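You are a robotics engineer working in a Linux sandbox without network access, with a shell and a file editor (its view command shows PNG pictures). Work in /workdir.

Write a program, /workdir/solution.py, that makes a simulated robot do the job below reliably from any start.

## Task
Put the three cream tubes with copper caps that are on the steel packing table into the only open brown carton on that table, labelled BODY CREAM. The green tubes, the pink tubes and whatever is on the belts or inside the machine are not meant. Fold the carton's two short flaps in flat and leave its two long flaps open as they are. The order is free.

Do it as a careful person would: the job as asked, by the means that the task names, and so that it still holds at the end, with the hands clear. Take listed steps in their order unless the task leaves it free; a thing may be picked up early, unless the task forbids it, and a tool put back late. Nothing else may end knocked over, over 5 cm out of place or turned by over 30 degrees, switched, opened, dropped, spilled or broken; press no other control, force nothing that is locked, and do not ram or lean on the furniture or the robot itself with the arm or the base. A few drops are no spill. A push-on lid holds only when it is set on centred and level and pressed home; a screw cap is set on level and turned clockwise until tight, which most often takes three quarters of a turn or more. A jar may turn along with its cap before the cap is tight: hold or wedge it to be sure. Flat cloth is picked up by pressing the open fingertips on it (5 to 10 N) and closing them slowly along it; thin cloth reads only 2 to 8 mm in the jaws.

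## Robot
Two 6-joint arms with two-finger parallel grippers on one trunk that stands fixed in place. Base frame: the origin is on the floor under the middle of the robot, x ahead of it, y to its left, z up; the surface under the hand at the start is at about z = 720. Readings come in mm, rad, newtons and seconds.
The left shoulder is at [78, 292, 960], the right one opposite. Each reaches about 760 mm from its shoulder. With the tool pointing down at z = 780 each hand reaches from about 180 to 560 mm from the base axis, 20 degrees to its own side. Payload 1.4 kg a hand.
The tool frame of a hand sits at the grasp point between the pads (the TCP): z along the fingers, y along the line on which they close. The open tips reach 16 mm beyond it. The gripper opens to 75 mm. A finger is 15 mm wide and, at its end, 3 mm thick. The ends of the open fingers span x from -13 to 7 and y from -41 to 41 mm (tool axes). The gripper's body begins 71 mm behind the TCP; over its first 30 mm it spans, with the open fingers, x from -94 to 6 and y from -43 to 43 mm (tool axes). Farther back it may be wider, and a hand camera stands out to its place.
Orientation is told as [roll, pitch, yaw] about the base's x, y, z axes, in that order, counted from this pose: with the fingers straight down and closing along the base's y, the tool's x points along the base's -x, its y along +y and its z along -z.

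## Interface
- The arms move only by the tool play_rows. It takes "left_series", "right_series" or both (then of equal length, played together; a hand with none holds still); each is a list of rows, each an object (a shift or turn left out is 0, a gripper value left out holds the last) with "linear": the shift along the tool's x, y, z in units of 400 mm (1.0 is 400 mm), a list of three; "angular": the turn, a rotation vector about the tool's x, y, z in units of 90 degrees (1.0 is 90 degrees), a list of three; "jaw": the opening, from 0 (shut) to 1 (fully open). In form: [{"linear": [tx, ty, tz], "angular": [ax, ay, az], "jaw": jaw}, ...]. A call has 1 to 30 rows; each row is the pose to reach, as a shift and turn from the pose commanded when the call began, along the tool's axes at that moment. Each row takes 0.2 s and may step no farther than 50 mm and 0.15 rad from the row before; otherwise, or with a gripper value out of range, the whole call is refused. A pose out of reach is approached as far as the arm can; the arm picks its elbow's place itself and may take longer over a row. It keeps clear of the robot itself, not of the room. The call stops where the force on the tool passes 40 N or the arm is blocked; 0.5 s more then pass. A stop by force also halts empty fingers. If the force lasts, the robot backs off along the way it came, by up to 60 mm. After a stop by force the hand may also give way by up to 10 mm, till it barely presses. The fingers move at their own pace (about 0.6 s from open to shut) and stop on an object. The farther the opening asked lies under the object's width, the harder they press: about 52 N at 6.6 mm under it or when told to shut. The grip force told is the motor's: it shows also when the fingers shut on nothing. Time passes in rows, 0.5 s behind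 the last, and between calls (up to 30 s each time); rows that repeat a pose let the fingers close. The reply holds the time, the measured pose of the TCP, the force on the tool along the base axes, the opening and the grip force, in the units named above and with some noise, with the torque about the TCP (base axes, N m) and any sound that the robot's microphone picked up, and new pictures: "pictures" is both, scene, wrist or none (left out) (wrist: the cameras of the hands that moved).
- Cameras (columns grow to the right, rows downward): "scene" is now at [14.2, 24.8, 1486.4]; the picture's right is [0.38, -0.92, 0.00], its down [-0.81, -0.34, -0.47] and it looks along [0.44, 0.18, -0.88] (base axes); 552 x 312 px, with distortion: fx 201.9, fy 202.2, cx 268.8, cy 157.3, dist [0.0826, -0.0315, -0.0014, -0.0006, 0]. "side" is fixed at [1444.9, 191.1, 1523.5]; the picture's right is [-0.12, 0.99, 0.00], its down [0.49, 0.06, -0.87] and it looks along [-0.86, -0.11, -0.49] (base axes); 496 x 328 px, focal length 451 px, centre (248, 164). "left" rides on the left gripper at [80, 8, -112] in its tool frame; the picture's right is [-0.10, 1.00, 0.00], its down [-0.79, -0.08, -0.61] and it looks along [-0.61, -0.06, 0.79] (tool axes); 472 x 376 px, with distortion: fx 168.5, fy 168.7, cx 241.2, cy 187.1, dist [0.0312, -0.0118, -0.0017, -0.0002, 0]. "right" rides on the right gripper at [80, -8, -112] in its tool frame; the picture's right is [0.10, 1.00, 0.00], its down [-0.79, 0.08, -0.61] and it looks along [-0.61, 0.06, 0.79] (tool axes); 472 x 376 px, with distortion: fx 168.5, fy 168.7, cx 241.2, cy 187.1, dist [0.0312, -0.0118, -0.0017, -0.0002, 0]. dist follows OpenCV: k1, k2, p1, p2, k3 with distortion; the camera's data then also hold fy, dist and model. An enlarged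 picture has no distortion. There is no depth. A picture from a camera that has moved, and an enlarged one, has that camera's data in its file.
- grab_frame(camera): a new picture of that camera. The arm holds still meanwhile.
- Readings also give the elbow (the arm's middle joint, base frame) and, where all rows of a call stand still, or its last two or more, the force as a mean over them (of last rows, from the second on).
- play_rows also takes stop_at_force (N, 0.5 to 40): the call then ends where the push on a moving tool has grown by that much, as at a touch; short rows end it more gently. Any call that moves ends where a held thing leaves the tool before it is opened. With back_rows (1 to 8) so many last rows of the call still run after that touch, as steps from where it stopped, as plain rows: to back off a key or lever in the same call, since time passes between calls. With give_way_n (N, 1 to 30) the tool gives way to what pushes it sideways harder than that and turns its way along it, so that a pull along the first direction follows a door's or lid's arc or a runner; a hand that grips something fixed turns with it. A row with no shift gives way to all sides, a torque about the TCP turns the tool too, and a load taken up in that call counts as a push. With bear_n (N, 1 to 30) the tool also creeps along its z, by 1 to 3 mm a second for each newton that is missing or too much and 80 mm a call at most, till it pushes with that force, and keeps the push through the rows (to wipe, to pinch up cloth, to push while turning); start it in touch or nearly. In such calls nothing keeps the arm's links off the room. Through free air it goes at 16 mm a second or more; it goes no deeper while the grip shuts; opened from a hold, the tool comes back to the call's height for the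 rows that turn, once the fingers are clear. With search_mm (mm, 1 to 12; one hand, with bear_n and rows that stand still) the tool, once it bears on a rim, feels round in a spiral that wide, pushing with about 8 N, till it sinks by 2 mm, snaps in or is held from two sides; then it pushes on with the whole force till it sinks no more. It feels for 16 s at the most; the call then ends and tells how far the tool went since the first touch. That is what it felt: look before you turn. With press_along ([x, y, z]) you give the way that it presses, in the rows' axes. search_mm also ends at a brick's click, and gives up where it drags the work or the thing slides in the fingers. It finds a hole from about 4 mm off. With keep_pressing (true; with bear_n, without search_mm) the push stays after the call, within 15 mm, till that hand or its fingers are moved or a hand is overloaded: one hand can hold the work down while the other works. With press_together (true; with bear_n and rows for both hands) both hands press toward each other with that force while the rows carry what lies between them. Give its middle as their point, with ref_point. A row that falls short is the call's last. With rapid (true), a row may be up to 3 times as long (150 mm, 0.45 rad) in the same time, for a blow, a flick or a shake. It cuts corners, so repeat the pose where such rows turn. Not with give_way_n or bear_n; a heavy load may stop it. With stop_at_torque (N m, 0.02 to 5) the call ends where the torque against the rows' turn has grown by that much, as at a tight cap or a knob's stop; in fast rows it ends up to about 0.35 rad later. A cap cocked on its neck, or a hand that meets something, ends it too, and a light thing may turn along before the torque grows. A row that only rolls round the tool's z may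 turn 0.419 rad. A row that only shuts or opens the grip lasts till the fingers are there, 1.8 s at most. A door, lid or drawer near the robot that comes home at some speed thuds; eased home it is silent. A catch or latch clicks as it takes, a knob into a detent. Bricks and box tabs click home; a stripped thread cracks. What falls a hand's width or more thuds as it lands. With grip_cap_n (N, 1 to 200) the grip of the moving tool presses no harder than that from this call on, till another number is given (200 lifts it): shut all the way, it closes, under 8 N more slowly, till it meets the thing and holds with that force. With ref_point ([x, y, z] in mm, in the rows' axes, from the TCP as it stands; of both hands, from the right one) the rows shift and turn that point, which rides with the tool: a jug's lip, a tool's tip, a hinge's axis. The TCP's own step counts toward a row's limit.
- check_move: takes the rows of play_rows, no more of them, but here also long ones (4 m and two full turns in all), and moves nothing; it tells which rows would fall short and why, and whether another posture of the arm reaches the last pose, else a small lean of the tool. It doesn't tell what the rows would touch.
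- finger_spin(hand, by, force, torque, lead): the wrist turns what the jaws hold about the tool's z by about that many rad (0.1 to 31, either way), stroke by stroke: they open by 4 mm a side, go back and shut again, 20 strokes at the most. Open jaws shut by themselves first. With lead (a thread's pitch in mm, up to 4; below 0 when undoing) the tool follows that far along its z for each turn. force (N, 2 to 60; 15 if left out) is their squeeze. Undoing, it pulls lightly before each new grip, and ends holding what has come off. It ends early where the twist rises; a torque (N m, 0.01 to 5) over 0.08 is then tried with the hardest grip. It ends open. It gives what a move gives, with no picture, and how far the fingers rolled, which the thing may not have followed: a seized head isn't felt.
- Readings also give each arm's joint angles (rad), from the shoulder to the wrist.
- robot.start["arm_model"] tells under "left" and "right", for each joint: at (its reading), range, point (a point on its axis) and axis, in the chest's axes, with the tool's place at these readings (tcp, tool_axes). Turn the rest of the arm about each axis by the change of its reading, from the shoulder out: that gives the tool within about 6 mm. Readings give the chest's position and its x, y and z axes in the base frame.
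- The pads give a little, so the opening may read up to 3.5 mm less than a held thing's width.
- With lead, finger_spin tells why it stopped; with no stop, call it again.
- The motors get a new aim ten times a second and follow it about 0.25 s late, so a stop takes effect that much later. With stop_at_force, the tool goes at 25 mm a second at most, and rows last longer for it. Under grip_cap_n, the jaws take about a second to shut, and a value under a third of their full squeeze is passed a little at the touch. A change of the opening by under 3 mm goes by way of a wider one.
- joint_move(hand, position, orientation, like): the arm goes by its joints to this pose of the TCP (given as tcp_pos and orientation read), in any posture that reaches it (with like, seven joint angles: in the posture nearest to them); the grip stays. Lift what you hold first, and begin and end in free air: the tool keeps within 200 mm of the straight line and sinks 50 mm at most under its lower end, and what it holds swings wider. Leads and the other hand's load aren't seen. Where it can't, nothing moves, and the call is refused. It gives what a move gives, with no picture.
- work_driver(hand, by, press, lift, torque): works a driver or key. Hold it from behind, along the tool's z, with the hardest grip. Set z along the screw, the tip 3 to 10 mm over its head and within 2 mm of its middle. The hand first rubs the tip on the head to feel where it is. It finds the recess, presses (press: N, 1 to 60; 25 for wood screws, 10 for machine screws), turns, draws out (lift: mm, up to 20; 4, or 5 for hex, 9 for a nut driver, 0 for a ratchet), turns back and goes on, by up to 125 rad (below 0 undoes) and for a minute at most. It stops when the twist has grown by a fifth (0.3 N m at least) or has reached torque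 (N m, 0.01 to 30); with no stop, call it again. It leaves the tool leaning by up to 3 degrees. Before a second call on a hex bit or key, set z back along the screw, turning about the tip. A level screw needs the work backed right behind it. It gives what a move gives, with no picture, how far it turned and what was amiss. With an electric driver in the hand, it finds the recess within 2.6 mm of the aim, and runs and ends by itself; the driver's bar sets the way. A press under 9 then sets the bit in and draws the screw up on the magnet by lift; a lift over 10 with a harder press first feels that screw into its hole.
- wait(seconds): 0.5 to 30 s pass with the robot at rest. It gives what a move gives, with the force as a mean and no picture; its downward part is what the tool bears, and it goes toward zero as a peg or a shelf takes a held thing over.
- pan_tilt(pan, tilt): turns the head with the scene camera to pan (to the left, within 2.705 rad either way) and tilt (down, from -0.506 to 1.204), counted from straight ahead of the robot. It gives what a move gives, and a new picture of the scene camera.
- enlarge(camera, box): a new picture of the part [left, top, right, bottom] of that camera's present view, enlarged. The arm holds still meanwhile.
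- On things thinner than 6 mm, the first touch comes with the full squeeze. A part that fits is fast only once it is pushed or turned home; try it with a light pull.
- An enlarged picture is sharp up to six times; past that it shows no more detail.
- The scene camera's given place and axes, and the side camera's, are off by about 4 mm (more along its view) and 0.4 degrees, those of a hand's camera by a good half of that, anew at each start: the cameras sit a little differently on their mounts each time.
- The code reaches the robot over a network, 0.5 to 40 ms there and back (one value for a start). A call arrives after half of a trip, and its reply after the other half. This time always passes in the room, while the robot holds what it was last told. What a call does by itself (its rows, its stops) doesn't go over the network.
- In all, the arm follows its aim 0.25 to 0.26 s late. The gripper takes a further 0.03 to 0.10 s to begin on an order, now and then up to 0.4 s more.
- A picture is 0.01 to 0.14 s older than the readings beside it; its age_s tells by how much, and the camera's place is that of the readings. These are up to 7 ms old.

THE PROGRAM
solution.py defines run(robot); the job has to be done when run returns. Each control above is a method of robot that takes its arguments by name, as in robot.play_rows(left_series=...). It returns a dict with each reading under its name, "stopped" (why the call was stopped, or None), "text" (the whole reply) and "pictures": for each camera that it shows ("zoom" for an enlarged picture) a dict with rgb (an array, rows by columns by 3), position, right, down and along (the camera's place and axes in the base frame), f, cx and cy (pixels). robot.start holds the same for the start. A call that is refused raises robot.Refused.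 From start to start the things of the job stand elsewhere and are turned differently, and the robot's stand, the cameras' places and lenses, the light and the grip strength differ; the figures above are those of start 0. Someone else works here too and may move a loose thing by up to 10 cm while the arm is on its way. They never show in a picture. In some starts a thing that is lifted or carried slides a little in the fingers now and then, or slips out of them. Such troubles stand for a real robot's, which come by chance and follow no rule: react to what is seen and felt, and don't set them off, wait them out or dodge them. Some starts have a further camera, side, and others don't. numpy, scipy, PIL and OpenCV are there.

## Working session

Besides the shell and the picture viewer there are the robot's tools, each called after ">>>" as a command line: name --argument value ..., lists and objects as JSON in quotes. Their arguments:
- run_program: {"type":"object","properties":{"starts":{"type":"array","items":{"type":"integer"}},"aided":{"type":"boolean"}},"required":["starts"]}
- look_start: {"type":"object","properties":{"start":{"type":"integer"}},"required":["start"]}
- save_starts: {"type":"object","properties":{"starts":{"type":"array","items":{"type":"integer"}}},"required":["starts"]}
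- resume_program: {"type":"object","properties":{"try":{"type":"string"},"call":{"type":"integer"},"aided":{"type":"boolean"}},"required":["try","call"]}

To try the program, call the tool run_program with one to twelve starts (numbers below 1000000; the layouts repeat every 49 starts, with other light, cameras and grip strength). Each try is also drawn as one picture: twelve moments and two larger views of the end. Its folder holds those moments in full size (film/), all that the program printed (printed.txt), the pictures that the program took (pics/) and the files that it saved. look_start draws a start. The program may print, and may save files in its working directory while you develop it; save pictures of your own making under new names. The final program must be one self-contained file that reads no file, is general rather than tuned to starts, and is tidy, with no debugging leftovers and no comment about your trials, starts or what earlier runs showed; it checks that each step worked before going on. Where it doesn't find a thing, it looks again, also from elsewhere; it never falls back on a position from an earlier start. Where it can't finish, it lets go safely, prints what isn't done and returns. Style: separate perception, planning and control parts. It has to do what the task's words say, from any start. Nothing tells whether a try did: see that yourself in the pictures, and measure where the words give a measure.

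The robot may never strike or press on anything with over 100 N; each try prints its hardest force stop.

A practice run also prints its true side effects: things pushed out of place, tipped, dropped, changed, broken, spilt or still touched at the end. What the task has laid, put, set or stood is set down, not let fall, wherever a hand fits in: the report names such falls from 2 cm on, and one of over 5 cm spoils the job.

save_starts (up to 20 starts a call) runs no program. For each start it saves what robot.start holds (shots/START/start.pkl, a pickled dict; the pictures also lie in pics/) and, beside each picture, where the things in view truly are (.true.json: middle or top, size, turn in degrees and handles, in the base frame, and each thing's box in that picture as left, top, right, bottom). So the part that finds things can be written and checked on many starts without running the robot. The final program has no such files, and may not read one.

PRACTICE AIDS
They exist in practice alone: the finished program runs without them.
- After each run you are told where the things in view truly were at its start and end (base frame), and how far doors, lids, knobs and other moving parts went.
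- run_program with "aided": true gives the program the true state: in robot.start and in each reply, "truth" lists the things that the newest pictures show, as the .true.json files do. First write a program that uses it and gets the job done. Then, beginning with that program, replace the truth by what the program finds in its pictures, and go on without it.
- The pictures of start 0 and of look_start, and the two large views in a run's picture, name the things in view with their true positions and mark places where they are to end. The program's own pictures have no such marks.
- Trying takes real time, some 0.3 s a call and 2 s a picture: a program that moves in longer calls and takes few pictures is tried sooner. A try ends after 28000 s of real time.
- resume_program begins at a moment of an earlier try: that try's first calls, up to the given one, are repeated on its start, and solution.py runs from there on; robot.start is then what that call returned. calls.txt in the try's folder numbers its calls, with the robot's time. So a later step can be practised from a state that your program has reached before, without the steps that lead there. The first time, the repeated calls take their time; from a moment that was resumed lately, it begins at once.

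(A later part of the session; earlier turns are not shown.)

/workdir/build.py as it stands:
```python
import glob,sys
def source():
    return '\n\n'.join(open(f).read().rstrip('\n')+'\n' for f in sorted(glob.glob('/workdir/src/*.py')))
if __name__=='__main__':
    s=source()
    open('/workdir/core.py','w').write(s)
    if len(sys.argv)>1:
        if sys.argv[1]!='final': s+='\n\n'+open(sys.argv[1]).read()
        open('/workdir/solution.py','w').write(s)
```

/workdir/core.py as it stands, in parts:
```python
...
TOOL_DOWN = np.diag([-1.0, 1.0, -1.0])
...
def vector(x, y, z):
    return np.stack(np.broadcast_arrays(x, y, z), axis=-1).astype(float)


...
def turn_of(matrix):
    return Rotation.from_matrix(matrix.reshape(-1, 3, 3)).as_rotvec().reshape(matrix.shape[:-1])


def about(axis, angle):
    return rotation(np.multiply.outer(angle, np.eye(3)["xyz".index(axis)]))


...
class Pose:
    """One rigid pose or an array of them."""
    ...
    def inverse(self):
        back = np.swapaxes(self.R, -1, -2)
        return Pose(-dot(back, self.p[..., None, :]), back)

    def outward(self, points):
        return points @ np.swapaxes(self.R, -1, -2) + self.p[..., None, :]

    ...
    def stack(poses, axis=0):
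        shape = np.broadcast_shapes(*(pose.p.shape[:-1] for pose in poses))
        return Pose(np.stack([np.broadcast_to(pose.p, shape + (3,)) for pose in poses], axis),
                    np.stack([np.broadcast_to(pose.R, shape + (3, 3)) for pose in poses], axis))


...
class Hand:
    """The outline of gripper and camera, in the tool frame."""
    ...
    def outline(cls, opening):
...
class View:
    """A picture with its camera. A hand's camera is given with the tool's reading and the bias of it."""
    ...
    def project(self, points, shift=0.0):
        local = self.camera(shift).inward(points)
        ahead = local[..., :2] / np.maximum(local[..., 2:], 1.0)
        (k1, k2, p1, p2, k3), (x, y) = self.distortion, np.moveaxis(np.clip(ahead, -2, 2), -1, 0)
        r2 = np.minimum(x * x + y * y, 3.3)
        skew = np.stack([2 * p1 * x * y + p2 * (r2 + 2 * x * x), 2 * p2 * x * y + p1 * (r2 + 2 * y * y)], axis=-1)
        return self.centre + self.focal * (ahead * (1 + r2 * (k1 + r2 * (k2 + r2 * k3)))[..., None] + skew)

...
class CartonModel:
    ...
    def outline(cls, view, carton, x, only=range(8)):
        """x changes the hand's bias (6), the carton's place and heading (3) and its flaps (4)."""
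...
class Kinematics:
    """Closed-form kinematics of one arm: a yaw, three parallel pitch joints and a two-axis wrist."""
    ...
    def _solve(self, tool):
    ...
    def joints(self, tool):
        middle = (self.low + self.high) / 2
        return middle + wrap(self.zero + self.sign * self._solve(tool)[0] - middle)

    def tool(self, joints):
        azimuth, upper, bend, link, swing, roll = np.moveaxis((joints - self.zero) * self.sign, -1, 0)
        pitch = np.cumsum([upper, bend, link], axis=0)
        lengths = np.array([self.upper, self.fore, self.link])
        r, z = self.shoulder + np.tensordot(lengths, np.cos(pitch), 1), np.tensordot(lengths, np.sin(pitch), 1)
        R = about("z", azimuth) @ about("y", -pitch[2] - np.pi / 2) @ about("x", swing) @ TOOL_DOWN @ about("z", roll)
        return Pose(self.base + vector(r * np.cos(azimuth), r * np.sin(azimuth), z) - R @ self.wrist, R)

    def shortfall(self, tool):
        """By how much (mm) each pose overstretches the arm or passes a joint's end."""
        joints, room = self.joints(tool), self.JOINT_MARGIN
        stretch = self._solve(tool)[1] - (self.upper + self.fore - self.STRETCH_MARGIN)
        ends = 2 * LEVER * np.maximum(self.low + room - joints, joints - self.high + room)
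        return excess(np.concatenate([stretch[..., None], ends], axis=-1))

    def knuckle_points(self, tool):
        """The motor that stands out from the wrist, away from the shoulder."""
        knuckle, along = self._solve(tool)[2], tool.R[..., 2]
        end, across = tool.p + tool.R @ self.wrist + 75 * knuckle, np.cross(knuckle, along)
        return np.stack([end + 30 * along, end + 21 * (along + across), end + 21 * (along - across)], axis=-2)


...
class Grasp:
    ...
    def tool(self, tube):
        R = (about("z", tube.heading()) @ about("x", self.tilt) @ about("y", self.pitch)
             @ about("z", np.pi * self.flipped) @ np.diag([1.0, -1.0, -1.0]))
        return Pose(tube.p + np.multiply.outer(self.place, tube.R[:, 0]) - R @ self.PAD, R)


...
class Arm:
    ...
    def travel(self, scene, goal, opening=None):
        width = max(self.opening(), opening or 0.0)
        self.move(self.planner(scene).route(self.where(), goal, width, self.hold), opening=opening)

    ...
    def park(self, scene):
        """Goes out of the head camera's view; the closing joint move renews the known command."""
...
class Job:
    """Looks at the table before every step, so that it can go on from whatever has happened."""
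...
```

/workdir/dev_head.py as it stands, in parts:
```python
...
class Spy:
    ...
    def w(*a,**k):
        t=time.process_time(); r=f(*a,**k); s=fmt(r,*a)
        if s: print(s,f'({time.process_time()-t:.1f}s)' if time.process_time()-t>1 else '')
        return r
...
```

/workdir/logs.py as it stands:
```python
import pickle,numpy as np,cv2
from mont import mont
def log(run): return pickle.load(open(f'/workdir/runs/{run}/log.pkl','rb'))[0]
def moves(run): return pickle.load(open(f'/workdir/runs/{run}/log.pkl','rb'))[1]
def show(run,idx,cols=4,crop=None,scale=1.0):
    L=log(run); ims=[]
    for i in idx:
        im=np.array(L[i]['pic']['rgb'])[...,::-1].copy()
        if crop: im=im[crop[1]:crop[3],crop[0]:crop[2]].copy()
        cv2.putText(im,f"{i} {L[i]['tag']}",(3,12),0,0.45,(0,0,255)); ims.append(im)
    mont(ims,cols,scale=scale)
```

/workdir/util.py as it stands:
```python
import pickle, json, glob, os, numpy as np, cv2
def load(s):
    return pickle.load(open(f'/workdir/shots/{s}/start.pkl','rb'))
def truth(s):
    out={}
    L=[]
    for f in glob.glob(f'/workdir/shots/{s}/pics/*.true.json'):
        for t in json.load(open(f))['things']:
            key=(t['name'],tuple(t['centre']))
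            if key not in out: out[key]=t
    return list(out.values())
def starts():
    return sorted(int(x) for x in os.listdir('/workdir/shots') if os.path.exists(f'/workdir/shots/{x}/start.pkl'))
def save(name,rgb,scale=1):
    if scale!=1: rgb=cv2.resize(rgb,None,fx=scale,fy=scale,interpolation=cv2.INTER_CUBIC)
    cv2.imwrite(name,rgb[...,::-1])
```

```bash
cd /workdir; cat > tr.sh <<'E'
#!/bin/bash
# tr.sh run from to : condensed trace between two clock values
awk -v a=$2 -v b=$3 '{ if (match($0,/ t=[0-9.]+/)) t=substr($0,RSTART+3,RLENGTH-3)+0; if (t>=a && t<=b) print }' runs/$1/trace.txt | grep -v "sup 0.[0-3].*(0\|^      lower" | sed -E "s/\('(left |right|front|back )', ([-0-9.]+)\)/\1\2/g; s/\.0([],])/\1/g; s/  +/ /g; s/bias \[0\. 0\. 0\. 0\. 0\. 0\.\]//" | cut -c1-${4:-190}
E
chmod +x tr.sh; grep -n "PLAN\|SURVEY\|Looking" runs/015_start0/trace.txt | cut -c1-200; ./tr.sh 015_start0 290 345
```

```text
14:SURVEY carton [509.8  91.7] -4.5 flaps [-34.6 -36.  -36.2 -36. ] loose [[375.0, -216.0], [515.0, -216.0], [435.0, 344.0]] filled 0 (4.7s)
15:PLAN total 215 flaps [-34.6 -36. ] left cost 133 tube [ 374.7 -216.3] flip True place -6 pitch -21 tilt 15 Slot(lane=-34.0, lift=0.0) end 0 (30.2s)
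16:PLAN total 198 flaps [-80. -36.] right cost 146 tube [ 515.4 -215.7] flip False place 32 pitch -14 tilt 13 Slot(lane=-34.0, lift=0.0) end 0 (50.7s)
17:PLAN total 55 flaps [-34.6 -80. ] right cost 37 tube [ 374.7 -216.3] flip False place 43 pitch 8 tilt -12 Slot(lane=34.0, lift=0.0) end 1 (66.0s)
18:SWINGPLAN side 1 to -80 left cost 0 (2.6s)
42:SURVEY carton [509.4  91.5] -4.4 flaps [-34.3 -81.8 -36.4 -35.9] loose [[375.0, -216.0], [515.0, -216.0], [435.0, 344.0]] filled 0 (4.2s)
43:PLAN total 47 flaps [-34.3 -81.8] right cost 30 tube [ 374.7 -216.4] flip False place 43 pitch 7 tilt -12 Slot(lane=34.0, lift=0.0) end 1 (46.2s)
87:SURVEY carton [509.   91.5] -4.4 flaps [-34.6 -90.  -36.4 -35.7] loose [[515.0, -216.0], [435.0, 344.0]] filled 1 (3.4s)
88:PLAN total 11 flaps [-34.6 -90. ] left cost 4 tube [434.6 344.4] flip False place 20 pitch -2 tilt 4 Slot(lane=-34.0, lift=0.0) end 1 (15.7s)
128:SURVEY carton [509.6  91.5] -4.4 flaps [-34.1 -92.5 -36.4 -35.8] loose [[515.0, -216.0]] filled 2 (3.5s)
129:PLAN total 11 flaps [-34.1 -92.5] right cost 11 tube [ 515.5 -215.7] flip False place 42 pitch 18 tilt -4 Slot(lane=0.0, lift=16.0) end 1 (6.7s)
168:SURVEY carton [509.7  91.5] -4.4 flaps [-33.6 -93.1 -36.4 -35.8] loose [] filled 3 (3.5s)
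169:SWINGPLAN side 0 to 90 left cost 94 (2.0s)
170:SWINGPLAN side 1 to 90 right cost 18 (3.0s)
171:SWINGPLAN side 1 to 90 right cost 18 (3.8s)
174:Looking again: the right arm could not reach a pose
178:SURVEY carton [509.7  91.5] -4.4 flaps [-33.2 -93.3 -36.5 -35.8] loose [] filled 3 (5.1s)
179:SWINGPLAN side 0 to 90 left cost 92 (2.8s)
180:SWINGPLAN side 1 to 90 right cost 18 (4.4s)
181:SWINGPLAN side 1 to 90 right cost 18 (4.2s)
184:Looking again: the right arm could not reach a pose
188:SURVEY carton [509.8  91.5] -4.4 flaps [-33.  -93.4 -36.5 -35.8] loose [] filled 3 (3.9s)
189:SWINGPLAN side 0 to 90 left cost 91 (1.1s)
190:SWINGPLAN side 1 to 90 right cost 18 (2.1s)
191:SWINGPLAN side 1 to 90 right cost 18 (2.1s)
194:Looking again: the right arm could not reach a pose
198:SURVEY carton [509.8  91.5] -4.4 flaps [-32.8 -93.4 -36.5 -35.8] loose [] filled 3 (4.5s)
199:SWINGPLAN side 0 to 90 left cost 90 (1.7s)
200:SWINGPLAN side 1 to 90 right cost 18 (3.9s)
201:SWINGPLAN side 1 to 90 right cost 18 (3.2s)
204:Looking again: the right arm could not reach a pose
208:SURVEY carton [509.8  91.5] -4.4 flaps [-32.7 -93.4 -36.5 -35.8] loose [] filled 3 (2.8s)
209:SWINGPLAN side 0 to 90 left cost 89 (1.4s)
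210:SWINGPLAN side 0 to 90 left cost 89 (1.3s)
237:SURVEY carton [509.2  91.6] -4.3 flaps [ 92.1 -93.7 -36.3 -36. ] loose [] filled 3 (3.8s)
 swing right t=291.8 p=[ 199.7 -520.5 1021.1] lag=[ 0.3 0.5 -1.1] o=0.0 
 travel right t=300.1 p=[308. 100.6 841.7] lag=[0. 0. 0.] o=0.0 ["right hand out of reach, approached as far as the arm can: row 6 (row 6: the arm would meet the robot's body; short by 12.0 
Looking again: the right arm could not reach a pose
 travel right t=308.3 p=[ 198.2 -517.4 1020.5] lag=[ 1.8 -2.6 -0.5] o=0.0 
 TRUE [left -34.9, right-92.2] [[506, 96, 777], [514, 55, 736], [512, 121, 736], [515, 96, 753]]
 #37 carton [509.8 91.5] -4.4 flaps [-33. -93.4 -36.5 -35.8] +-[2.7 1.7]  sup 0.91/152 
SURVEY carton [509.8 91.5] -4.4 flaps [-33. -93.4 -36.5 -35.8] loose [] filled 3 (3.9s)
SWINGPLAN side 0 to 90 left cost 91 (1.1s)
SWINGPLAN side 1 to 90 right cost 18 (2.1s)
SWINGPLAN side 1 to 90 right cost 18 (2.1s)
 swing right t=318.8 p=[ 198.6 -518.5 1020.5] lag=[ 1.4 -1.5 -0.5] o=0.0 
 travel right t=327.2 p=[308.2 101.8 841.8] lag=[0. 0. 0.] o=0.0 ["right hand out of reach, approached as far as the arm can: row 6 (row 6: the arm would meet the robot's body; short by 11.0
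Looking again: the right arm could not reach a pose
 travel right t=335.4 p=[ 201.3 -519.9 1018.5] lag=[-1.3 -0.1 1.5] o=0.0 
 TRUE [left -34.9, right-92.2] [[506, 96, 777], [514, 55, 736], [512, 121, 736], [515, 96, 753]]
 #39 carton [509.8 91.5] -4.4 flaps [-32.8 -93.4 -36.5 -35.8] +-[2.7 1.7]  sup 0.91/152 
SURVEY carton [509.8 91.5] -4.4 flaps [-32.8 -93.4 -36.5 -35.8] loose [] filled 3 (4.5s)
SWINGPLAN side 0 to 90 left cost 90 (1.7s)
SWINGPLAN side 1 to 90 right cost 18 (3.9s)
SWINGPLAN side 1 to 90 right cost 18 (3.2s)
```

```bash
cd /workdir && grep -h "out of reach" runs/015_*/trace.txt | cut -c1-420 | sort | uniq | head; cat > d8.py <<'E'
from pt import *
import util
for run in ('015_start0','015_start45'):
    M=moves(run); st=util.load(int(run.split('start')[1])); K=Kinematics(st['arm_model']['right'],np.array(st['chest position']))
    for side,cmds,r in M:
        if 'out of reach' in r['text']:
            print(r['text'][:1500]); P=Pose(*cmds[-1]); print(P.p,P.R.round(2),K.joints(P).round(2),r['right_joint angles'],r['right_elbow']); break
E
python3 d8.py
```

```text
      travel right t=265.8 p=[308.5 102.1 841.8] lag=[0. 0. 0.] o=0.0  ["right hand out of reach, approached as far as the arm can: row 6 (row 6: the arm would meet the robot's body; short by 11.0 mm and 0.0 rad)"]
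      travel right t=277.4 p=[283.9  73.5 881.6] lag=[0. 0. 0.] o=0.0  ["right hand out of reach, approached as far as the arm can: row 4 (row 4: the arm would meet the robot's body; short by 8.0 mm and 0.0 rad)"]
      travel right t=300.1 p=[308.  100.6 841.7] lag=[0. 0. 0.] o=0.0  ["right hand out of reach, approached as far as the arm can: row 6 (row 6: the arm would meet the robot's body; short by 12.0 mm and 0.0 rad)"]
      travel right t=309.0 p=[283.9  73.7 881.5] lag=[0. 0. 0.] o=0.0  ["right hand out of reach, approached as far as the arm can: row 4 (row 4: the arm would meet the robot's body; short by 8.0 mm and 0.0 rad)"]
      travel right t=327.2 p=[308.2 101.8 841.8] lag=[0. 0. 0.] o=0.0  ["right hand out of reach, approached as far as the arm can: row 6 (row 6: the arm would meet the robot's body; short by 11.0 mm and 0.0 rad)"]
      travel right t=339.6 p=[283.6  75.5 882. ] lag=[0. 0. 0.] o=0.0  ["right hand out of reach, approached as far as the arm can: row 4 (row 4: the arm would meet the robot's body; short by 7.0 mm and 0.0 rad)"]
      travel right t=358.2 p=[308.  101.3 842.4] lag=[0. 0. 0.] o=0.0  ["right hand out of reach, approached as far as the arm can: row 6 (row 6: the arm would meet the robot's body; short by 12.0 mm and 0.0 rad)"]
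      travel right t=369.1 p=[284.4  72.8 881.2] lag=[0. 0. 0.] o=0.0  ["right hand out of reach, approached as far as the arm can: row 4 (row 4: the arm would meet the robot's body; short by 6.0 mm and 0.0 rad)"]
clock: 265.8
left_tcp_pos: [201.3, 520.1, 1019.0]
left_orientation: [-0.002, 0.002, 0.9]
left_wrist_force: [0.9, 0.6, -0.7]
left_wrist_torque: [-0.01, -0.03, 0.03]
left_opening: 53.2
left_grip_force: 0.1
left_joint angles: [-0.986, 0.138, 0.0, 1.522, 1.484, 1.569, -0.086]
left_elbow: [88.6, 349.2, 1219.5]
right_tcp_pos: [308.5, 102.1, 841.8]
right_orientation: [-0.787, 0.653, 2.192]
right_wrist_force: [-0.3, 0.8, 2.2]
right_wrist_torque: [0.01, 0.04, 0.01]
right_opening: 0.0
right_grip_force: 40.0
right_joint angles: [1.358, 0.808, 0.0, 1.721, 0.213, 2.487, -1.312]
right_elbow: [105.2, -94.6, 1142.4]
right hand out of reach, approached as far as the arm can: row 6 (row 6: the arm would meet the robot's body; short by 11.0 mm and 0.0 rad)
right joints allow a turn about the tool's z of: [1.571, 0.0]
chest position: [0.2, 0.1, 959.9]
chest axes: [[1.0, 0.0, 0.0], [0.0, 1.0, 0.0], [0.0, 0.0, 1.0]]
head pan, tilt: [0.016, 1.0]
[304.63146333 101.47314628 826.48198285] [[ 0.47 -0.31  0.83]
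 [-0.63 -0.78  0.06]
 [ 0.62 -0.55 -0.56]] [ 1.37  0.85  1.73  0.18  2.5  -1.32] [1.358, 0.808, 0.0, 1.721, 0.213, 2.487, -1.312] [105.2, -94.6, 1142.4]
clock: 277.4
left_tcp_pos: [201.3, 520.7, 1018.8]
left_orientation: [-0.002, 0.002, 0.902]
left_wrist_force: [0.2, 1.0, -0.5]
left_wrist_torque: [0.05, -0.03, 0.0]
left_opening: 52.5
left_grip_force: 0.0
left_joint angles: [-0.988, 0.14, 0.0, 1.52, 1.482, 1.569, -0.087]
left_elbow: [89.8, 351.1, 1218.8]
right_tcp_pos: [283.9, 73.5, 881.6]
right_orientation: [-0.627, 0.55, 2.306]
right_wrist_force: [0.7, -0.7, 3.4]
right_wrist_torque: [-0.06, 0.17, -0.02]
right_opening: 0.0
right_grip_force: 5.2
right_joint angles: [1.37, 0.571, 0.0, 1.82, 0.443, 2.33, -1.241]
right_elbow: [91.6, -141.1, 1181.3]
right hand out of reach, approached as far as the arm can: row 4 (row 4: the arm would meet the robot's body; short by 8.0 mm and 0.0 rad)
right joints allow a turn about the tool's z of: [3.491, 0.0]
chest position: [-0.0, 0.1, 959.9]
chest axes: [[1.0, 0.0, 0.0], [0.0, 1.0, 0.0], [0.0, 0.0, 1.0]]
head pan, tilt: [0.016, 0.998]
[275.62921961  78.17556981 846.66417226] [[ 0.59 -0.36  0.73]
 [-0.6  -0.8   0.09]
 [ 0.55 -0.49 -0.68]] [ 1.39  0.65  1.86  0.32  2.34 -1.27] [1.37, 0.571, 0.0, 1.82, 0.443, 2.33, -1.241] [91.6, -141.1, 1181.3]
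```

View /workdir/runs/015_start0/film.png

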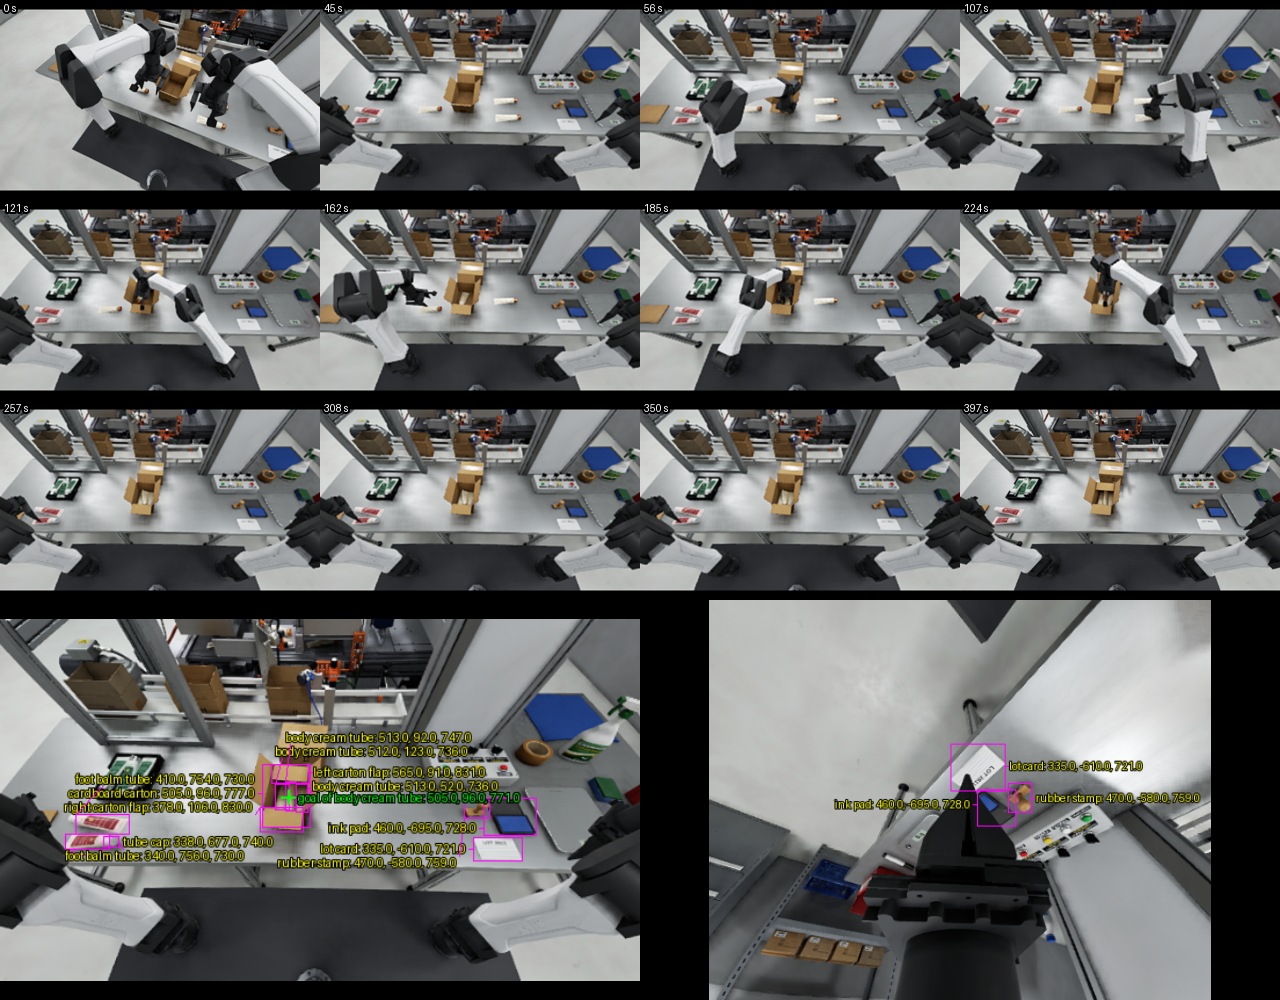

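```bash
cd /workdir && cat > dev_probe.py <<'E'
import pickle
def run(robot):
    job=Job(robot)
    for arm in job.arms: arm.park(job.scene)
    rng=np.random.default_rng(0); out=[]
    for arm in job.arms:
        sg=1 if arm.side=='right' else -1
        arm.travel(job.scene,Pose([330,-60*sg,960],about('z',0.7*sg)@TOOL_DOWN))
        n=0
        while n<260:
            p=vector(rng.uniform(170,400),sg*rng.uniform(-200,300),rng.uniform(760,980))
            R=about('y',-rng.uniform(-0.3,1.1))@about('x',rng.uniform(-0.6,0.6))@about('z',rng.uniform(-3,3))@TOOL_DOWN
            P=Pose(p,R)
            if arm.kinematics.shortfall(P).max()>0: continue
            j0,j1=arm.kinematics.joints(Pose.stack([arm.command,P]))
            rows=[]
            for s in np.linspace(0,1,7)[1:]:
                step=arm.command.inverse()@arm.kinematics.tool(j0+s*(j1-j0))
                rows.append({"linear": (step.p / 400).tolist(), "angular": (turn_of(step.R) / (np.pi / 2)).tolist()})
            try: r=robot.check_move(**{arm.side+'_series':rows})
            except robot.Refused as e: out.append((arm.side,p,R,'REF '+str(e))); n+=1; continue
            out.append((arm.side,p,R,r['text'])); n+=1
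        arm.park(job.scene)
    pickle.dump(out,open('probe.pkl','wb'))
E
python3 build.py dev_probe.py
```

```text
(no output)
```

>>> run_program --starts '[0]' --aided true

```text
start 0: the program ran to its end; ended at 39 s after 530 calls; force stops 0; side effects: none; picture: runs/016_start0/film.png
truly, at the start (base frame, mm): body cream tube middle [430.0, 354.0, 730.0], turned 0.0 degrees; cardboard carton middle [506.0, 96.0, 777.0], turned 175.0 degrees; body cream tube middle [370.0, -207.0, 730.0], turned 0.0 degrees; body cream tube middle [510.0, -206.0, 730.0], turned 0.0 degrees; left carton flap middle [618.0, 87.0, 859.0], turned to -35.0 degrees (shut 90.0, open 0.0); right carton flap middle [394.0, 105.0, 859.0], turned to -35.0 degrees (shut 90.0, open 0.0); front carton flap middle [513.0, 184.0, 862.0], turned to -35.0 degrees (shut 90.0, open 0.0); back carton flap middle [499.0, 7.0, 862.0], turned to -35.0 degrees (shut 90.0, open 0.0); tube cap middle [430.0, 275.0, 740.0], turned 0.0 degrees; tube cap middle [370.0, -286.0, 740.0], turned 0.0 degrees; tube cap middle [510.0, -285.0, 740.0], turned 0.0 degrees
truly, at the end (base frame, mm): body cream tube middle [430.0, 354.0, 730.0], turned 0.0 degrees; cardboard carton middle [506.0, 96.0, 777.0], turned 175.0 degrees; body cream tube middle [370.0, -207.0, 730.0], turned 0.0 degrees; body cream tube middle [510.0, -206.0, 730.0], turned 0.0 degrees; left carton flap middle [618.0, 87.0, 859.0], turned to -35.0 degrees (shut 90.0, open 0.0); right carton flap middle [394.0, 105.0, 859.0], turned to -35.0 degrees (shut 90.0, open 0.0); lot card middle [335.0, -610.0, 721.0], turned -90.0 degrees; tube cap middle [338.0, 677.0, 740.0], turned 178.0 degrees; rubber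 stamp middle [470.0, -580.0, 759.0], turned -85.0 degrees; foot balm tube middle [340.0, 756.0, 730.0], turned 178.0 degrees; tube cap middle [370.0, -286.0, 740.0], turned 0.0 degrees; ink pad middle [460.0, -695.0, 728.0], turned -90.0 degrees; foot balm tube middle [410.0, 754.0, 730.0], turned -6.0 degrees; tube cap middle [430.0, 275.0, 740.0], turned 0.0 degrees
truly, parts that move: left carton flap turns from 90 (shut) to 0 (open) degrees: -35 at the start, -35 to -35 on the way, -35 at the end; right carton flap turns from 90 (shut) to 0 (open) degrees: -35 at the start, -35 to -35 on the way, -35 at the end; front carton flap turns from 90 (shut) to 0 (open) degrees: -35 at the start, -35 to -35 on the way, -35 at the end; back carton flap turns from 90 (shut) to 0 (open) degrees: -35 at the start, -35 to -35 on the way, -35 at the end
```

```bash
cd /workdir && cat > d9.py <<'E'
from pt import *
import util,re
from collections import Counter
O=pickle.load(open('runs/016_start0/probe.pkl','rb')); st=util.load(0)
K={s:Kinematics(st['arm_model'][s],np.array(st['chest position'])) for s in('left','right')}
print(Counter(re.sub(r'[-0-9.]+','#',o[3])[:150] for o in O).most_common(8))
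rows=[]
for side,p,R,t in O:
    k=K[side]; P=Pose(p,R); q,span,kn=k._solve(P); w=p+R@k.wrist; sg=1 if side=='right' else -1
    bad='short by' in t and 'row 6' in t
    hand=np.vstack([P.outward(Hand.outline(75)),k.knuckle_points(P)])
    rows.append((side,bad,sg*q[0],np.hypot(*w[:2]),np.hypot(hand[:,0],hand[:,1]).min(),hand[:,0].min(),w,np.linalg.norm((hand-k.base)[:,:2],axis=1).min(),q,re.findall(r'row 6: ([^)]*)',t)))
for side in K:
  print(side)
  for a in np.arange(0.9,1.7,0.05):
    s=[r for r in rows if r[0]==side and a<=r[2]<a+0.05]; print(round(a,2),sum(r[1] for r in s),len(s),end=' | ')
  print()
for r in rows:
    if r[1] and r[2]<1.3: print(r[0],round(r[2],2),round(r[3]),round(r[4]),round(r[5]),r[6].round(),round(r[7]),r[8].round(1),r[9])
print(sorted([(round(r[4]),round(r[2],2)) for r in rows if not r[1]])[:20])
E
python3 d9.py
```

```text
[('every row is in reach', 418), ("left hand would fall short: row # (row #: the arm would meet the robot's body; short by # mm and # rad; no clear posture reaches the last pose from he", 31), ("right hand would fall short: row # (row #: the arm would meet the robot's body; short by # mm and # rad; no clear posture reaches the last pose from h", 21), ("right hand would fall short: row #, # (row #: the arm would meet the robot's body; short by # mm and # rad; no clear posture reaches the last pose fro", 20), ("left hand would fall short: row #, # (row #: the arm would meet the robot's body; short by # mm and # rad; no clear posture reaches the last pose from", 18), ("left hand would fall short: row #, #, # (row #: the arm would meet the robot's body; short by # mm and # rad; no clear posture reaches the last pose f", 8), ("right hand would fall short: row #, #, # (row #: the arm would meet the robot's body; short by # mm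 and # rad; no clear posture reaches the last pose ", 2), ('left hand would fall short: row # (row #: the arm would meet the other arm; short by # mm and # rad; no clear posture reaches the last pose from here)', 1)]
left
0.9 2 11 | 0.95 0 11 | 1.0 1 19 | 1.05 2 15 | 1.1 2 12 | 1.15 1 14 | 1.2 2 14 | 1.25 3 18 | 1.3 3 14 | 1.35 2 10 | 1.4 6 10 | 1.45 3 9 | 1.5 0 7 | 1.55 1 4 | 1.6 0 3 | 1.65 0 0 | 
right
0.9 0 20 | 0.95 1 11 | 1.0 1 11 | 1.05 0 12 | 1.1 4 19 | 1.15 0 13 | 1.2 2 12 | 1.25 4 20 | 1.3 2 9 | 1.35 1 9 | 1.4 0 4 | 1.45 2 8 | 1.5 1 3 | 1.55 0 3 | 1.6 0 2 | 1.65 0 1 | 
left 0.91 234 148 144 [206. 113. 959.] 234 [-0.9  1.5 -2.5  0.4  0.4 -1.3] ["the arm would meet the robot's body; short by 23.0 mm and 0.279 rad; no clear posture reaches the last pose from here; it does with the tool turned by [-0.052, 0.175, -0.175] rad about the base axes"]
left 0.69 273 145 135 [208. 177. 924.] 179 [-0.7  1.4 -2.6  0.2  0.1 -1.6] ["the arm would meet the robot's body; short by 29.0 mm and 0.262 rad; no clear posture reaches the last pose from here; it does with the tool turned by [-0.175, 0.122, -0.14] rad about the base axes"]
left 1.29 171 141 59 [108. 133. 985.] 35 [-1.3  1.7 -2.4 -0.8  0.8 -0.3] ["the arm would meet the robot's body; short by 36.0 mm and 0.122 rad; no clear posture reaches the last pose from here"]
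left 1.2 279 131 111 [ 237. -148.  928.] 348 [-1.2  0.6 -1.  -1.1 -0.1 -0.5] ["the arm would meet the robot's body; short by 19.0 mm and 0.0 rad; no clear posture reaches the last pose from here; it does with the tool turned by [-0.017, 0.262, -0.017] rad about the base axes"]
left 0.78 265 158 101 [228. 134. 938.] 105 [-0.8  1.4 -2.3 -0.3 -0.4 -0.1] ["the arm would meet the robot's body; short by 29.0 mm and 0.052 rad; no clear posture reaches the last pose from here"]
left 1.25 172 158 121 [120. 123. 894.] 140 [-1.2  1.2 -2.6  0.   1.   1.2] ["the arm would meet the robot's body; short by 35.0 mm and 0.227 rad; no clear posture reaches the last pose from here"]
left 1.04 250 136 107 [249. -22. 880.] 355 [-1.   0.8 -1.8 -0.2 -0.5 -1.6] ["the arm would meet the robot's body; short by 8.0 mm and 0.052 rad; no clear posture reaches the last pose from here; it does with the tool turned by [-0.244, 0.07, 0.0] rad about the base axes"]
left 0.91 233 177 130 [ 203.  115. 1034.] 89 [-0.9  1.6 -2.1 -1.2  0.1  0.3] ["the arm would meet the robot's body; short by 9.0 mm and 0.017 rad; no clear posture reaches the last pose from here; it does with the tool turned by [-0.087, 0.244, 0.035] rad about the base axes"]
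left 1.1 190 169 141 [165.  93. 979.] 189 [-1.1  1.5 -2.3 -0.6  0.5  1.3] ["the arm would meet the robot's body; short by 16.0 mm and 0.175 rad; no clear posture reaches the last pose from here; it does with the tool turned by [-0.157, 0.192, -0.087] rad about the base axes"]
left 1.28 150 113 95 [ 150.    3. 1013.] 192 [-1.3  1.4 -2.  -0.6  0.3 -0.1] ["the arm would meet the robot's body; short by 18.0 mm and 0.052 rad; no clear posture reaches the last pose from here"]
left 0.77 261 167 144 [209. 156. 930.] 183 [-0.8  1.4 -2.5  0.  -0.3  1.2] ["the arm would meet the robot's body; short by 15.0 mm and 0.105 rad; no clear posture reaches the last pose from here; it does with the tool turned by [0.227, 0.419, -0.209] rad about the base axes"]
left 1.21 233 120 117 [212. -98. 950.] 330 [-1.2  0.7 -1.2 -1.4  0.8 -1.2] ["the arm would meet the robot's body; short by 14.0 mm and 0.105 rad; no clear posture reaches the last pose from here; it does with the tool turned by [-0.157, 0.209, -0.017] rad about the base axes"]
left 0.71 272 135 115 [217. 165. 947.] 122 [-0.7  1.4 -2.3 -0.9  0.2 -1.7] ["the arm would meet the robot's body; short by 42.0 mm and 0.244 rad; no clear posture reaches the last pose from here"]
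left 1.1 211 153 142 [211.   4. 938.] 296 [-1.1  1.1 -2.  -0.1 -0.1  1. ] ["the arm would meet the robot's body; short by 16.0 mm and 0.14 rad; no clear posture reaches the last pose from here; it does with the tool turned by [0.297, 0.384, -0.192] rad about the base axes"]
left 1.15 181 145 137 [150. 101. 909.] 215 [-1.1  1.2 -2.6  0.6  0.3  1.6] ["the arm would meet the robot's body; short by 30.0 mm and 0.262 rad; no clear posture reaches the last pose from here"]
left 1.09 233 155 155 [231. -30. 955.] 282 [-1.1  0.9 -1.5 -1.4  0.9 -1.7] ["the arm would meet the robot's body; short by 14.0 mm and 0.244 rad; no clear posture reaches the last pose from here; it does with the tool turned by [-0.14, 0.209, 0.07] rad about the base axes"]
left 1.25 175 151 117 [116. 132. 949.] 133 [-1.3  1.6 -2.7  0.4  0.8  1.1] ["the arm would meet the robot's body; short by 23.0 mm and 0.122 rad; no clear posture reaches the last pose from here; it does with the tool turned by [0.209, 0.471, 0.052] rad about the base axes"]
right 1.21 162 167 153 [156. -47. 887.] 200 [ 1.2  0.9 -2.  -1.  -1.1 -1. ] ["the arm would meet the robot's body; short by 5.0 mm and 0.122 rad; no clear posture reaches the last pose from here; it does with the tool turned by [-0.087, 0.07, -0.244] rad about the base axes"]
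right 1.05 202 140 128 [ 168. -112.  919.] 167 [ 1.   1.3 -2.5  0.  -0.2 -0.9] ["the arm would meet the robot's body; short by 32.0 mm and 0.192 rad; no clear posture reaches the last pose from here"]
right 0.42 302 157 73 [ 162. -255. 1015.] 79 [ 0.4  2.3 -2.6 -1.  -0.   1.4] ["the arm would meet the robot's body; short by 28.0 mm and 0.157 rad; no clear posture reaches the last pose from here"]
right 1.26 234 168 131 [196. 128. 970.] 394 [ 1.3  0.9 -1.4 -0.4 -0.7  0.7] ["the arm would meet the robot's body; short by 35.0 mm and 0.157 rad; no clear posture reaches the last pose from here; it does with the tool turned by [-0.087, 0.244, 0.0] rad about the base axes"]
right 1.11 201 179 141 [201. -15. 928.] 173 [ 1.1  1.  -1.9 -0.9 -1.1  0.5] ["the arm would meet the robot's body; short by 3.0 mm and 0.035 rad; no clear posture reaches the last pose from here; it does with the tool turned by [-0.035, 0.14, -0.209] rad about the base axes"]
right 1.1 203 102 95 [ 136. -150.  960.] 152 [ 1.1  1.8 -2.7 -0.1 -0.6  2. ] ["the arm would meet the robot's body; short by 18.0 mm and 0.209 rad; no clear posture reaches the last pose from here; it does with the tool turned by [-0.192, 0.471, -0.122] rad about the base axes"]
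right 0.97 226 148 89 [ 209.  -84. 1002.] 130 [ 1.   1.5 -2.1 -0.7  0.   0.3] ["the arm would meet the robot's body; short by 11.0 mm and 0.017 rad; no clear posture reaches the last pose from here"]
right 0.56 291 202 78 [ 196. -215. 1011.] 46 [ 0.6  2.  -2.5 -0.6  0.2  0. ] ["the arm would meet the robot's body; short by 13.0 mm and 0.017 rad; no clear posture reaches the last pose from here; it does with the tool turned by [-0.157, 0.209, 0.052] rad about the base axes"]
right 1.13 201 145 144 [201.  -2. 999.] 277 [ 1.1  1.2 -1.8 -0.8 -1.   1.3] ["the arm would meet the robot's body; short by 1.0 mm and 0.052 rad; no clear posture reaches the last pose from here; it does with the tool turned by [-0.052, 0.192, -0.157] rad about the base axes"]
right 1.21 316 219 125 [246. 199. 932.] 472 [ 1.2  0.5 -0.8 -0.7 -0.1  0.8] ["the arm would meet the robot's body; short by 52.0 mm and 0.105 rad; no clear posture reaches the last pose from here; it does with the tool turned by [0.454, 0.122, 0.244] rad about the base axes"]
right 1.13 185 112 94 [ 181.  -42. 1028.] 185 [ 1.1  1.5 -2.1 -0.4  0.1  0.2] ["the arm would meet the robot's body; short by 10.0 mm and 0.035 rad; no clear posture reaches the last pose from here; it does with the tool turned by [-0.07, 0.209, 0.14] rad about the base axes"]
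right 0.12 347 220 125 [ 201. -283. 1002.] 66 [ 0.1  1.9 -2.5 -1.1  0.4  1.7] ["the arm would meet the robot's body; short by 14.0 mm and 0.14 rad; no clear posture reaches the last pose from here; it does with the tool turned by [0.017, 0.244, 0.105] rad about the base axes"]
right 1.27 182 135 118 [172.  59. 875.] 222 [ 1.3  0.6 -1.4 -1.3 -1.   0.5] ["the arm would meet the robot's body; short by 4.0 mm and 0.052 rad; no clear posture reaches the last pose from here; it does with the tool turned by [-0.122, 0.035, -0.227] rad about the base axes"]
right 0.83 250 198 143 [ 208. -140.  968.] 95 [ 0.8  1.6 -2.4 -0.5 -0.  -0.3] ["the arm would meet the robot's body; short by 13.0 mm and 0.035 rad; no clear posture reaches the last pose from here; it does with the tool turned by [-0.087, 0.244, 0.017] rad about the base axes"]
right 1.25 252 158 114 [206. 145. 963.] 349 [ 1.3  0.5 -0.8 -1.7  0.  -1. ] ["the arm would meet the robot's body; short by 19.0 mm and 0.122 rad; no clear posture reaches the last pose from here; it does with the tool turned by [0.401, 0.314, -0.157] rad about the base axes"]
right 1.25 233 197 67 [199. 120. 937.] 431 [ 1.3  0.8 -1.5 -0.3  0.   1.8] ["the arm would meet the robot's body; short by 22.0 mm and 0.105 rad; no clear posture reaches the last pose from here; it does with the tool turned by [0.227, 0.367, 0.279] rad about the base axes"]
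[(35, np.float64(1.46)), (40, np.float64(1.4)), (51, np.float64(1.64)), (56, np.float64(1.35)), (57, np.float64(1.29)), (57, np.float64(1.56)), (59, np.float64(1.62)), (62, np.float64(1.25)), (64, np.float64(1.57)), (64, np.float64(1.65)), (68, np.float64(1.23)), (68, np.float64(1.57)), (70, np.float64(1.17)), (70, np.float64(1.63)), (71, np.float64(1.54)), (72, np.float64(1.38)), (73, np.float64(1.5)), (74, np.float64(1.53)), (76, np.float64(1.31)), (80, np.float64(1.5))]
```

```bash
cd /workdir && cat > d9.py <<'E'
from pt import *
import util,re
O=pickle.load(open('runs/016_start0/probe.pkl','rb')); st=util.load(0)
K={s:Kinematics(st['arm_model'][s],np.array(st['chest position'])) for s in('left','right')}
rows=[]
for side,p,R,t in O:
    k=K[side]; P=Pose(p,R); q,span,kn=k._solve(P); w=p+R@k.wrist; sg=1 if side=='right' else -1
    bad='fall short' in t
    hand=np.vstack([P.outward(Hand.outline(75)),k.knuckle_points(P)])
    rows.append((bad,sg*q[0],hand[:,0].min(),w[0],hand[hand[:,0].argmin()],t[t.find('fall'):][:90]))
A=np.array([r[:4] for r in rows],float)
print('minx\\az',np.arange(0.6,1.6,0.1).round(1))
for x in range(80,260,15):
    print(x,' '.join(f"{int(A[m,0].sum()):2d}/{m.sum():<2d}" for a in np.arange(0.6,1.6,0.1) for m in [(A[:,2]>=x)&(A[:,2]<x+15)&(A[:,1]>=(a if a>0.65 else -9))&(A[:,1]<a+0.1)]))
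for r in rows:
    if r[0] and r[2]>150: print(np.round(r[1:4],2),r[4].round(),r[5])
E
python3 d9.py
```

```text
minx\az [0.6 0.7 0.8 0.9 1.  1.1 1.2 1.3 1.4 1.5]
80  0/1   0/0   0/1   1/2   1/2   2/6   1/2   5/7   6/7   0/0 
95  0/0   1/1   0/1   0/3   3/3   2/4   1/6   4/10  6/6   0/0 
110  0/2   2/3   0/2   0/2   0/2   2/6   9/17  2/5   1/2   0/0 
125  3/6   0/2   0/0   1/6   2/8   1/2   2/4   1/4   0/0   0/0 
140  0/6   1/2   1/6   1/6   2/3   3/4   1/7   0/3   0/0   0/0 
155  0/4   0/3   0/0   0/6   0/3   0/4   0/5   1/2   0/0   0/0 
170  0/6   0/4   0/1   0/6   0/10  0/9   0/5   0/0   0/0   0/0 
185  0/7   0/3   0/2   0/3   0/4   0/4   0/3   0/0   0/0   0/0 
200  0/9   0/3   0/4   0/2   0/9   0/4   0/1   0/0   0/0   0/0 
215  0/10  0/4   0/5   0/2   0/3   0/3   0/2   0/0   0/0   0/0 
230  0/13  0/2   0/4   0/4   0/4   0/6   0/1   0/0   0/0   0/0 
245  0/9   0/3   0/6   0/4   0/4   0/2   0/0   0/0   0/0   0/0 
[  1.3  158.77 163.95] [159. -80. 822.] fall short: row 6 (row 6: the arm would meet the robot's body; short by 15.0 mm and 0.14 r
[  1.09 154.54 231.12] [155. -12. 821.] fall short: row 6 (row 6: the arm would meet the robot's body; short by 14.0 mm and 0.244 
[  1.21 152.9  155.59] [153. -68. 858.] fall short: row 6 (row 6: the arm would meet the robot's body; short by 5.0 mm and 0.122 r
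```

```bash
cd /workdir && python3 -c "
import cv2
im=cv2.imread('start0/pics/000_side.png'); print(im.shape)
import util
from core import *
st=util.load(0); p=st['pictures']['side']; v=View(p); im=np.array(p['rgb'])[...,::-1].copy(); im=cv2.resize(im,None,fx=3,fy=3,interpolation=cv2.INTER_CUBIC)
for z in (700,800,900,1000,1100):
  for y in (-300,-150,0,150,300):
    q=(v.project(np.array([[100.,y,z]]))[0]*3+1).astype(int); cv2.circle(im,tuple(q),2,(0,0,255),-1); 
  cv2.putText(im,str(z),tuple(q+[6,0]),0,0.5,(0,0,255))
cv2.imwrite('v/a.png',im[100:800,300:1300])
"
```

```text
(328, 496, 3)
```

View /workdir/v/a.png

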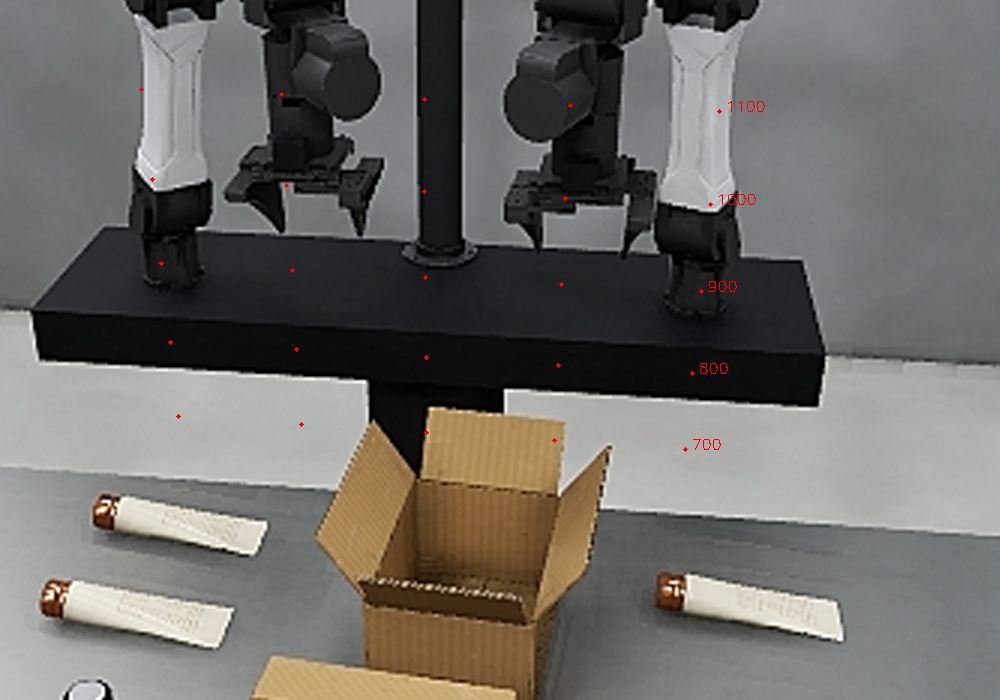

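```bash
cd /workdir && cat > d9.py <<'E'
from pt import *
import util,re
O=pickle.load(open('runs/016_start0/probe.pkl','rb')); st=util.load(0)
K={s:Kinematics(st['arm_model'][s],np.array(st['chest position'])) for s in('left','right')}
H=[];B=[];C=[]
ring=np.arange(8)*np.pi/4
for side,p,R,t in O:
    k=K[side]; P=Pose(p,R); w=p+R@k.wrist
    H.append(np.vstack([P.outward(Hand.outline(75)),k.knuckle_points(P)])); B.append('fall short' in t); C.append(np.linalg.norm((H[-1]-k.base)[:,:2],axis=1).min())
H=np.array(H);B=np.array(B);C=np.array(C); print(k.wrist,k.base)
best=[]
for xf in range(130,190,5):
  for zt in range(870,960,10):
    d=np.maximum(H[...,0]-xf,H[...,2]-zt).min(1); bad=(d<0)|(C<70)
    best.append(((bad!=B).sum(),xf,zt,(B&~bad).sum(),(~B&bad).sum()))
print(sorted(best)[:8]); print(sorted(best,key=lambda b:3*b[3]+b[4])[:8])
d=np.maximum(H[...,0]-160,H[...,2]-920).min(1)
for i in np.flatnonzero(B&(d>0)&(C>70)):
    side,p,R,t=O[i]; print(round(d[i]),round(C[i]),H[i][H[i][:,0].argmin()].round(),(p+R@K[side].wrist).round(),K[side]._solve(Pose(p,R))[0].round(1),t[t.find('fall'):][:100])
E
python3 d9.py
```

```text
[-4.40668902e+01  8.46319047e-02 -1.66386890e+02] [  60.2 -299.9  959.9]
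[(np.int64(12), 155, 870, np.int64(3), np.int64(9)), (np.int64(13), 160, 870, np.int64(1), np.int64(12)), (np.int64(16), 150, 870, np.int64(7), np.int64(9)), (np.int64(19), 145, 870, np.int64(12), np.int64(7)), (np.int64(19), 165, 870, np.int64(1), np.int64(18)), (np.int64(26), 140, 870, np.int64(20), np.int64(6)), (np.int64(26), 145, 880, np.int64(7), np.int64(19)), (np.int64(26), 155, 880, np.int64(2), np.int64(24))]
[(np.int64(13), 160, 870, np.int64(1), np.int64(12)), (np.int64(12), 155, 870, np.int64(3), np.int64(9)), (np.int64(19), 165, 870, np.int64(1), np.int64(18)), (np.int64(27), 170, 870, np.int64(1), np.int64(26)), (np.int64(16), 150, 870, np.int64(7), np.int64(9)), (np.int64(26), 155, 880, np.int64(2), np.int64(24)), (np.int64(30), 160, 880, np.int64(1), np.int64(29)), (np.int64(33), 175, 870, np.int64(1), np.int64(32))]
```

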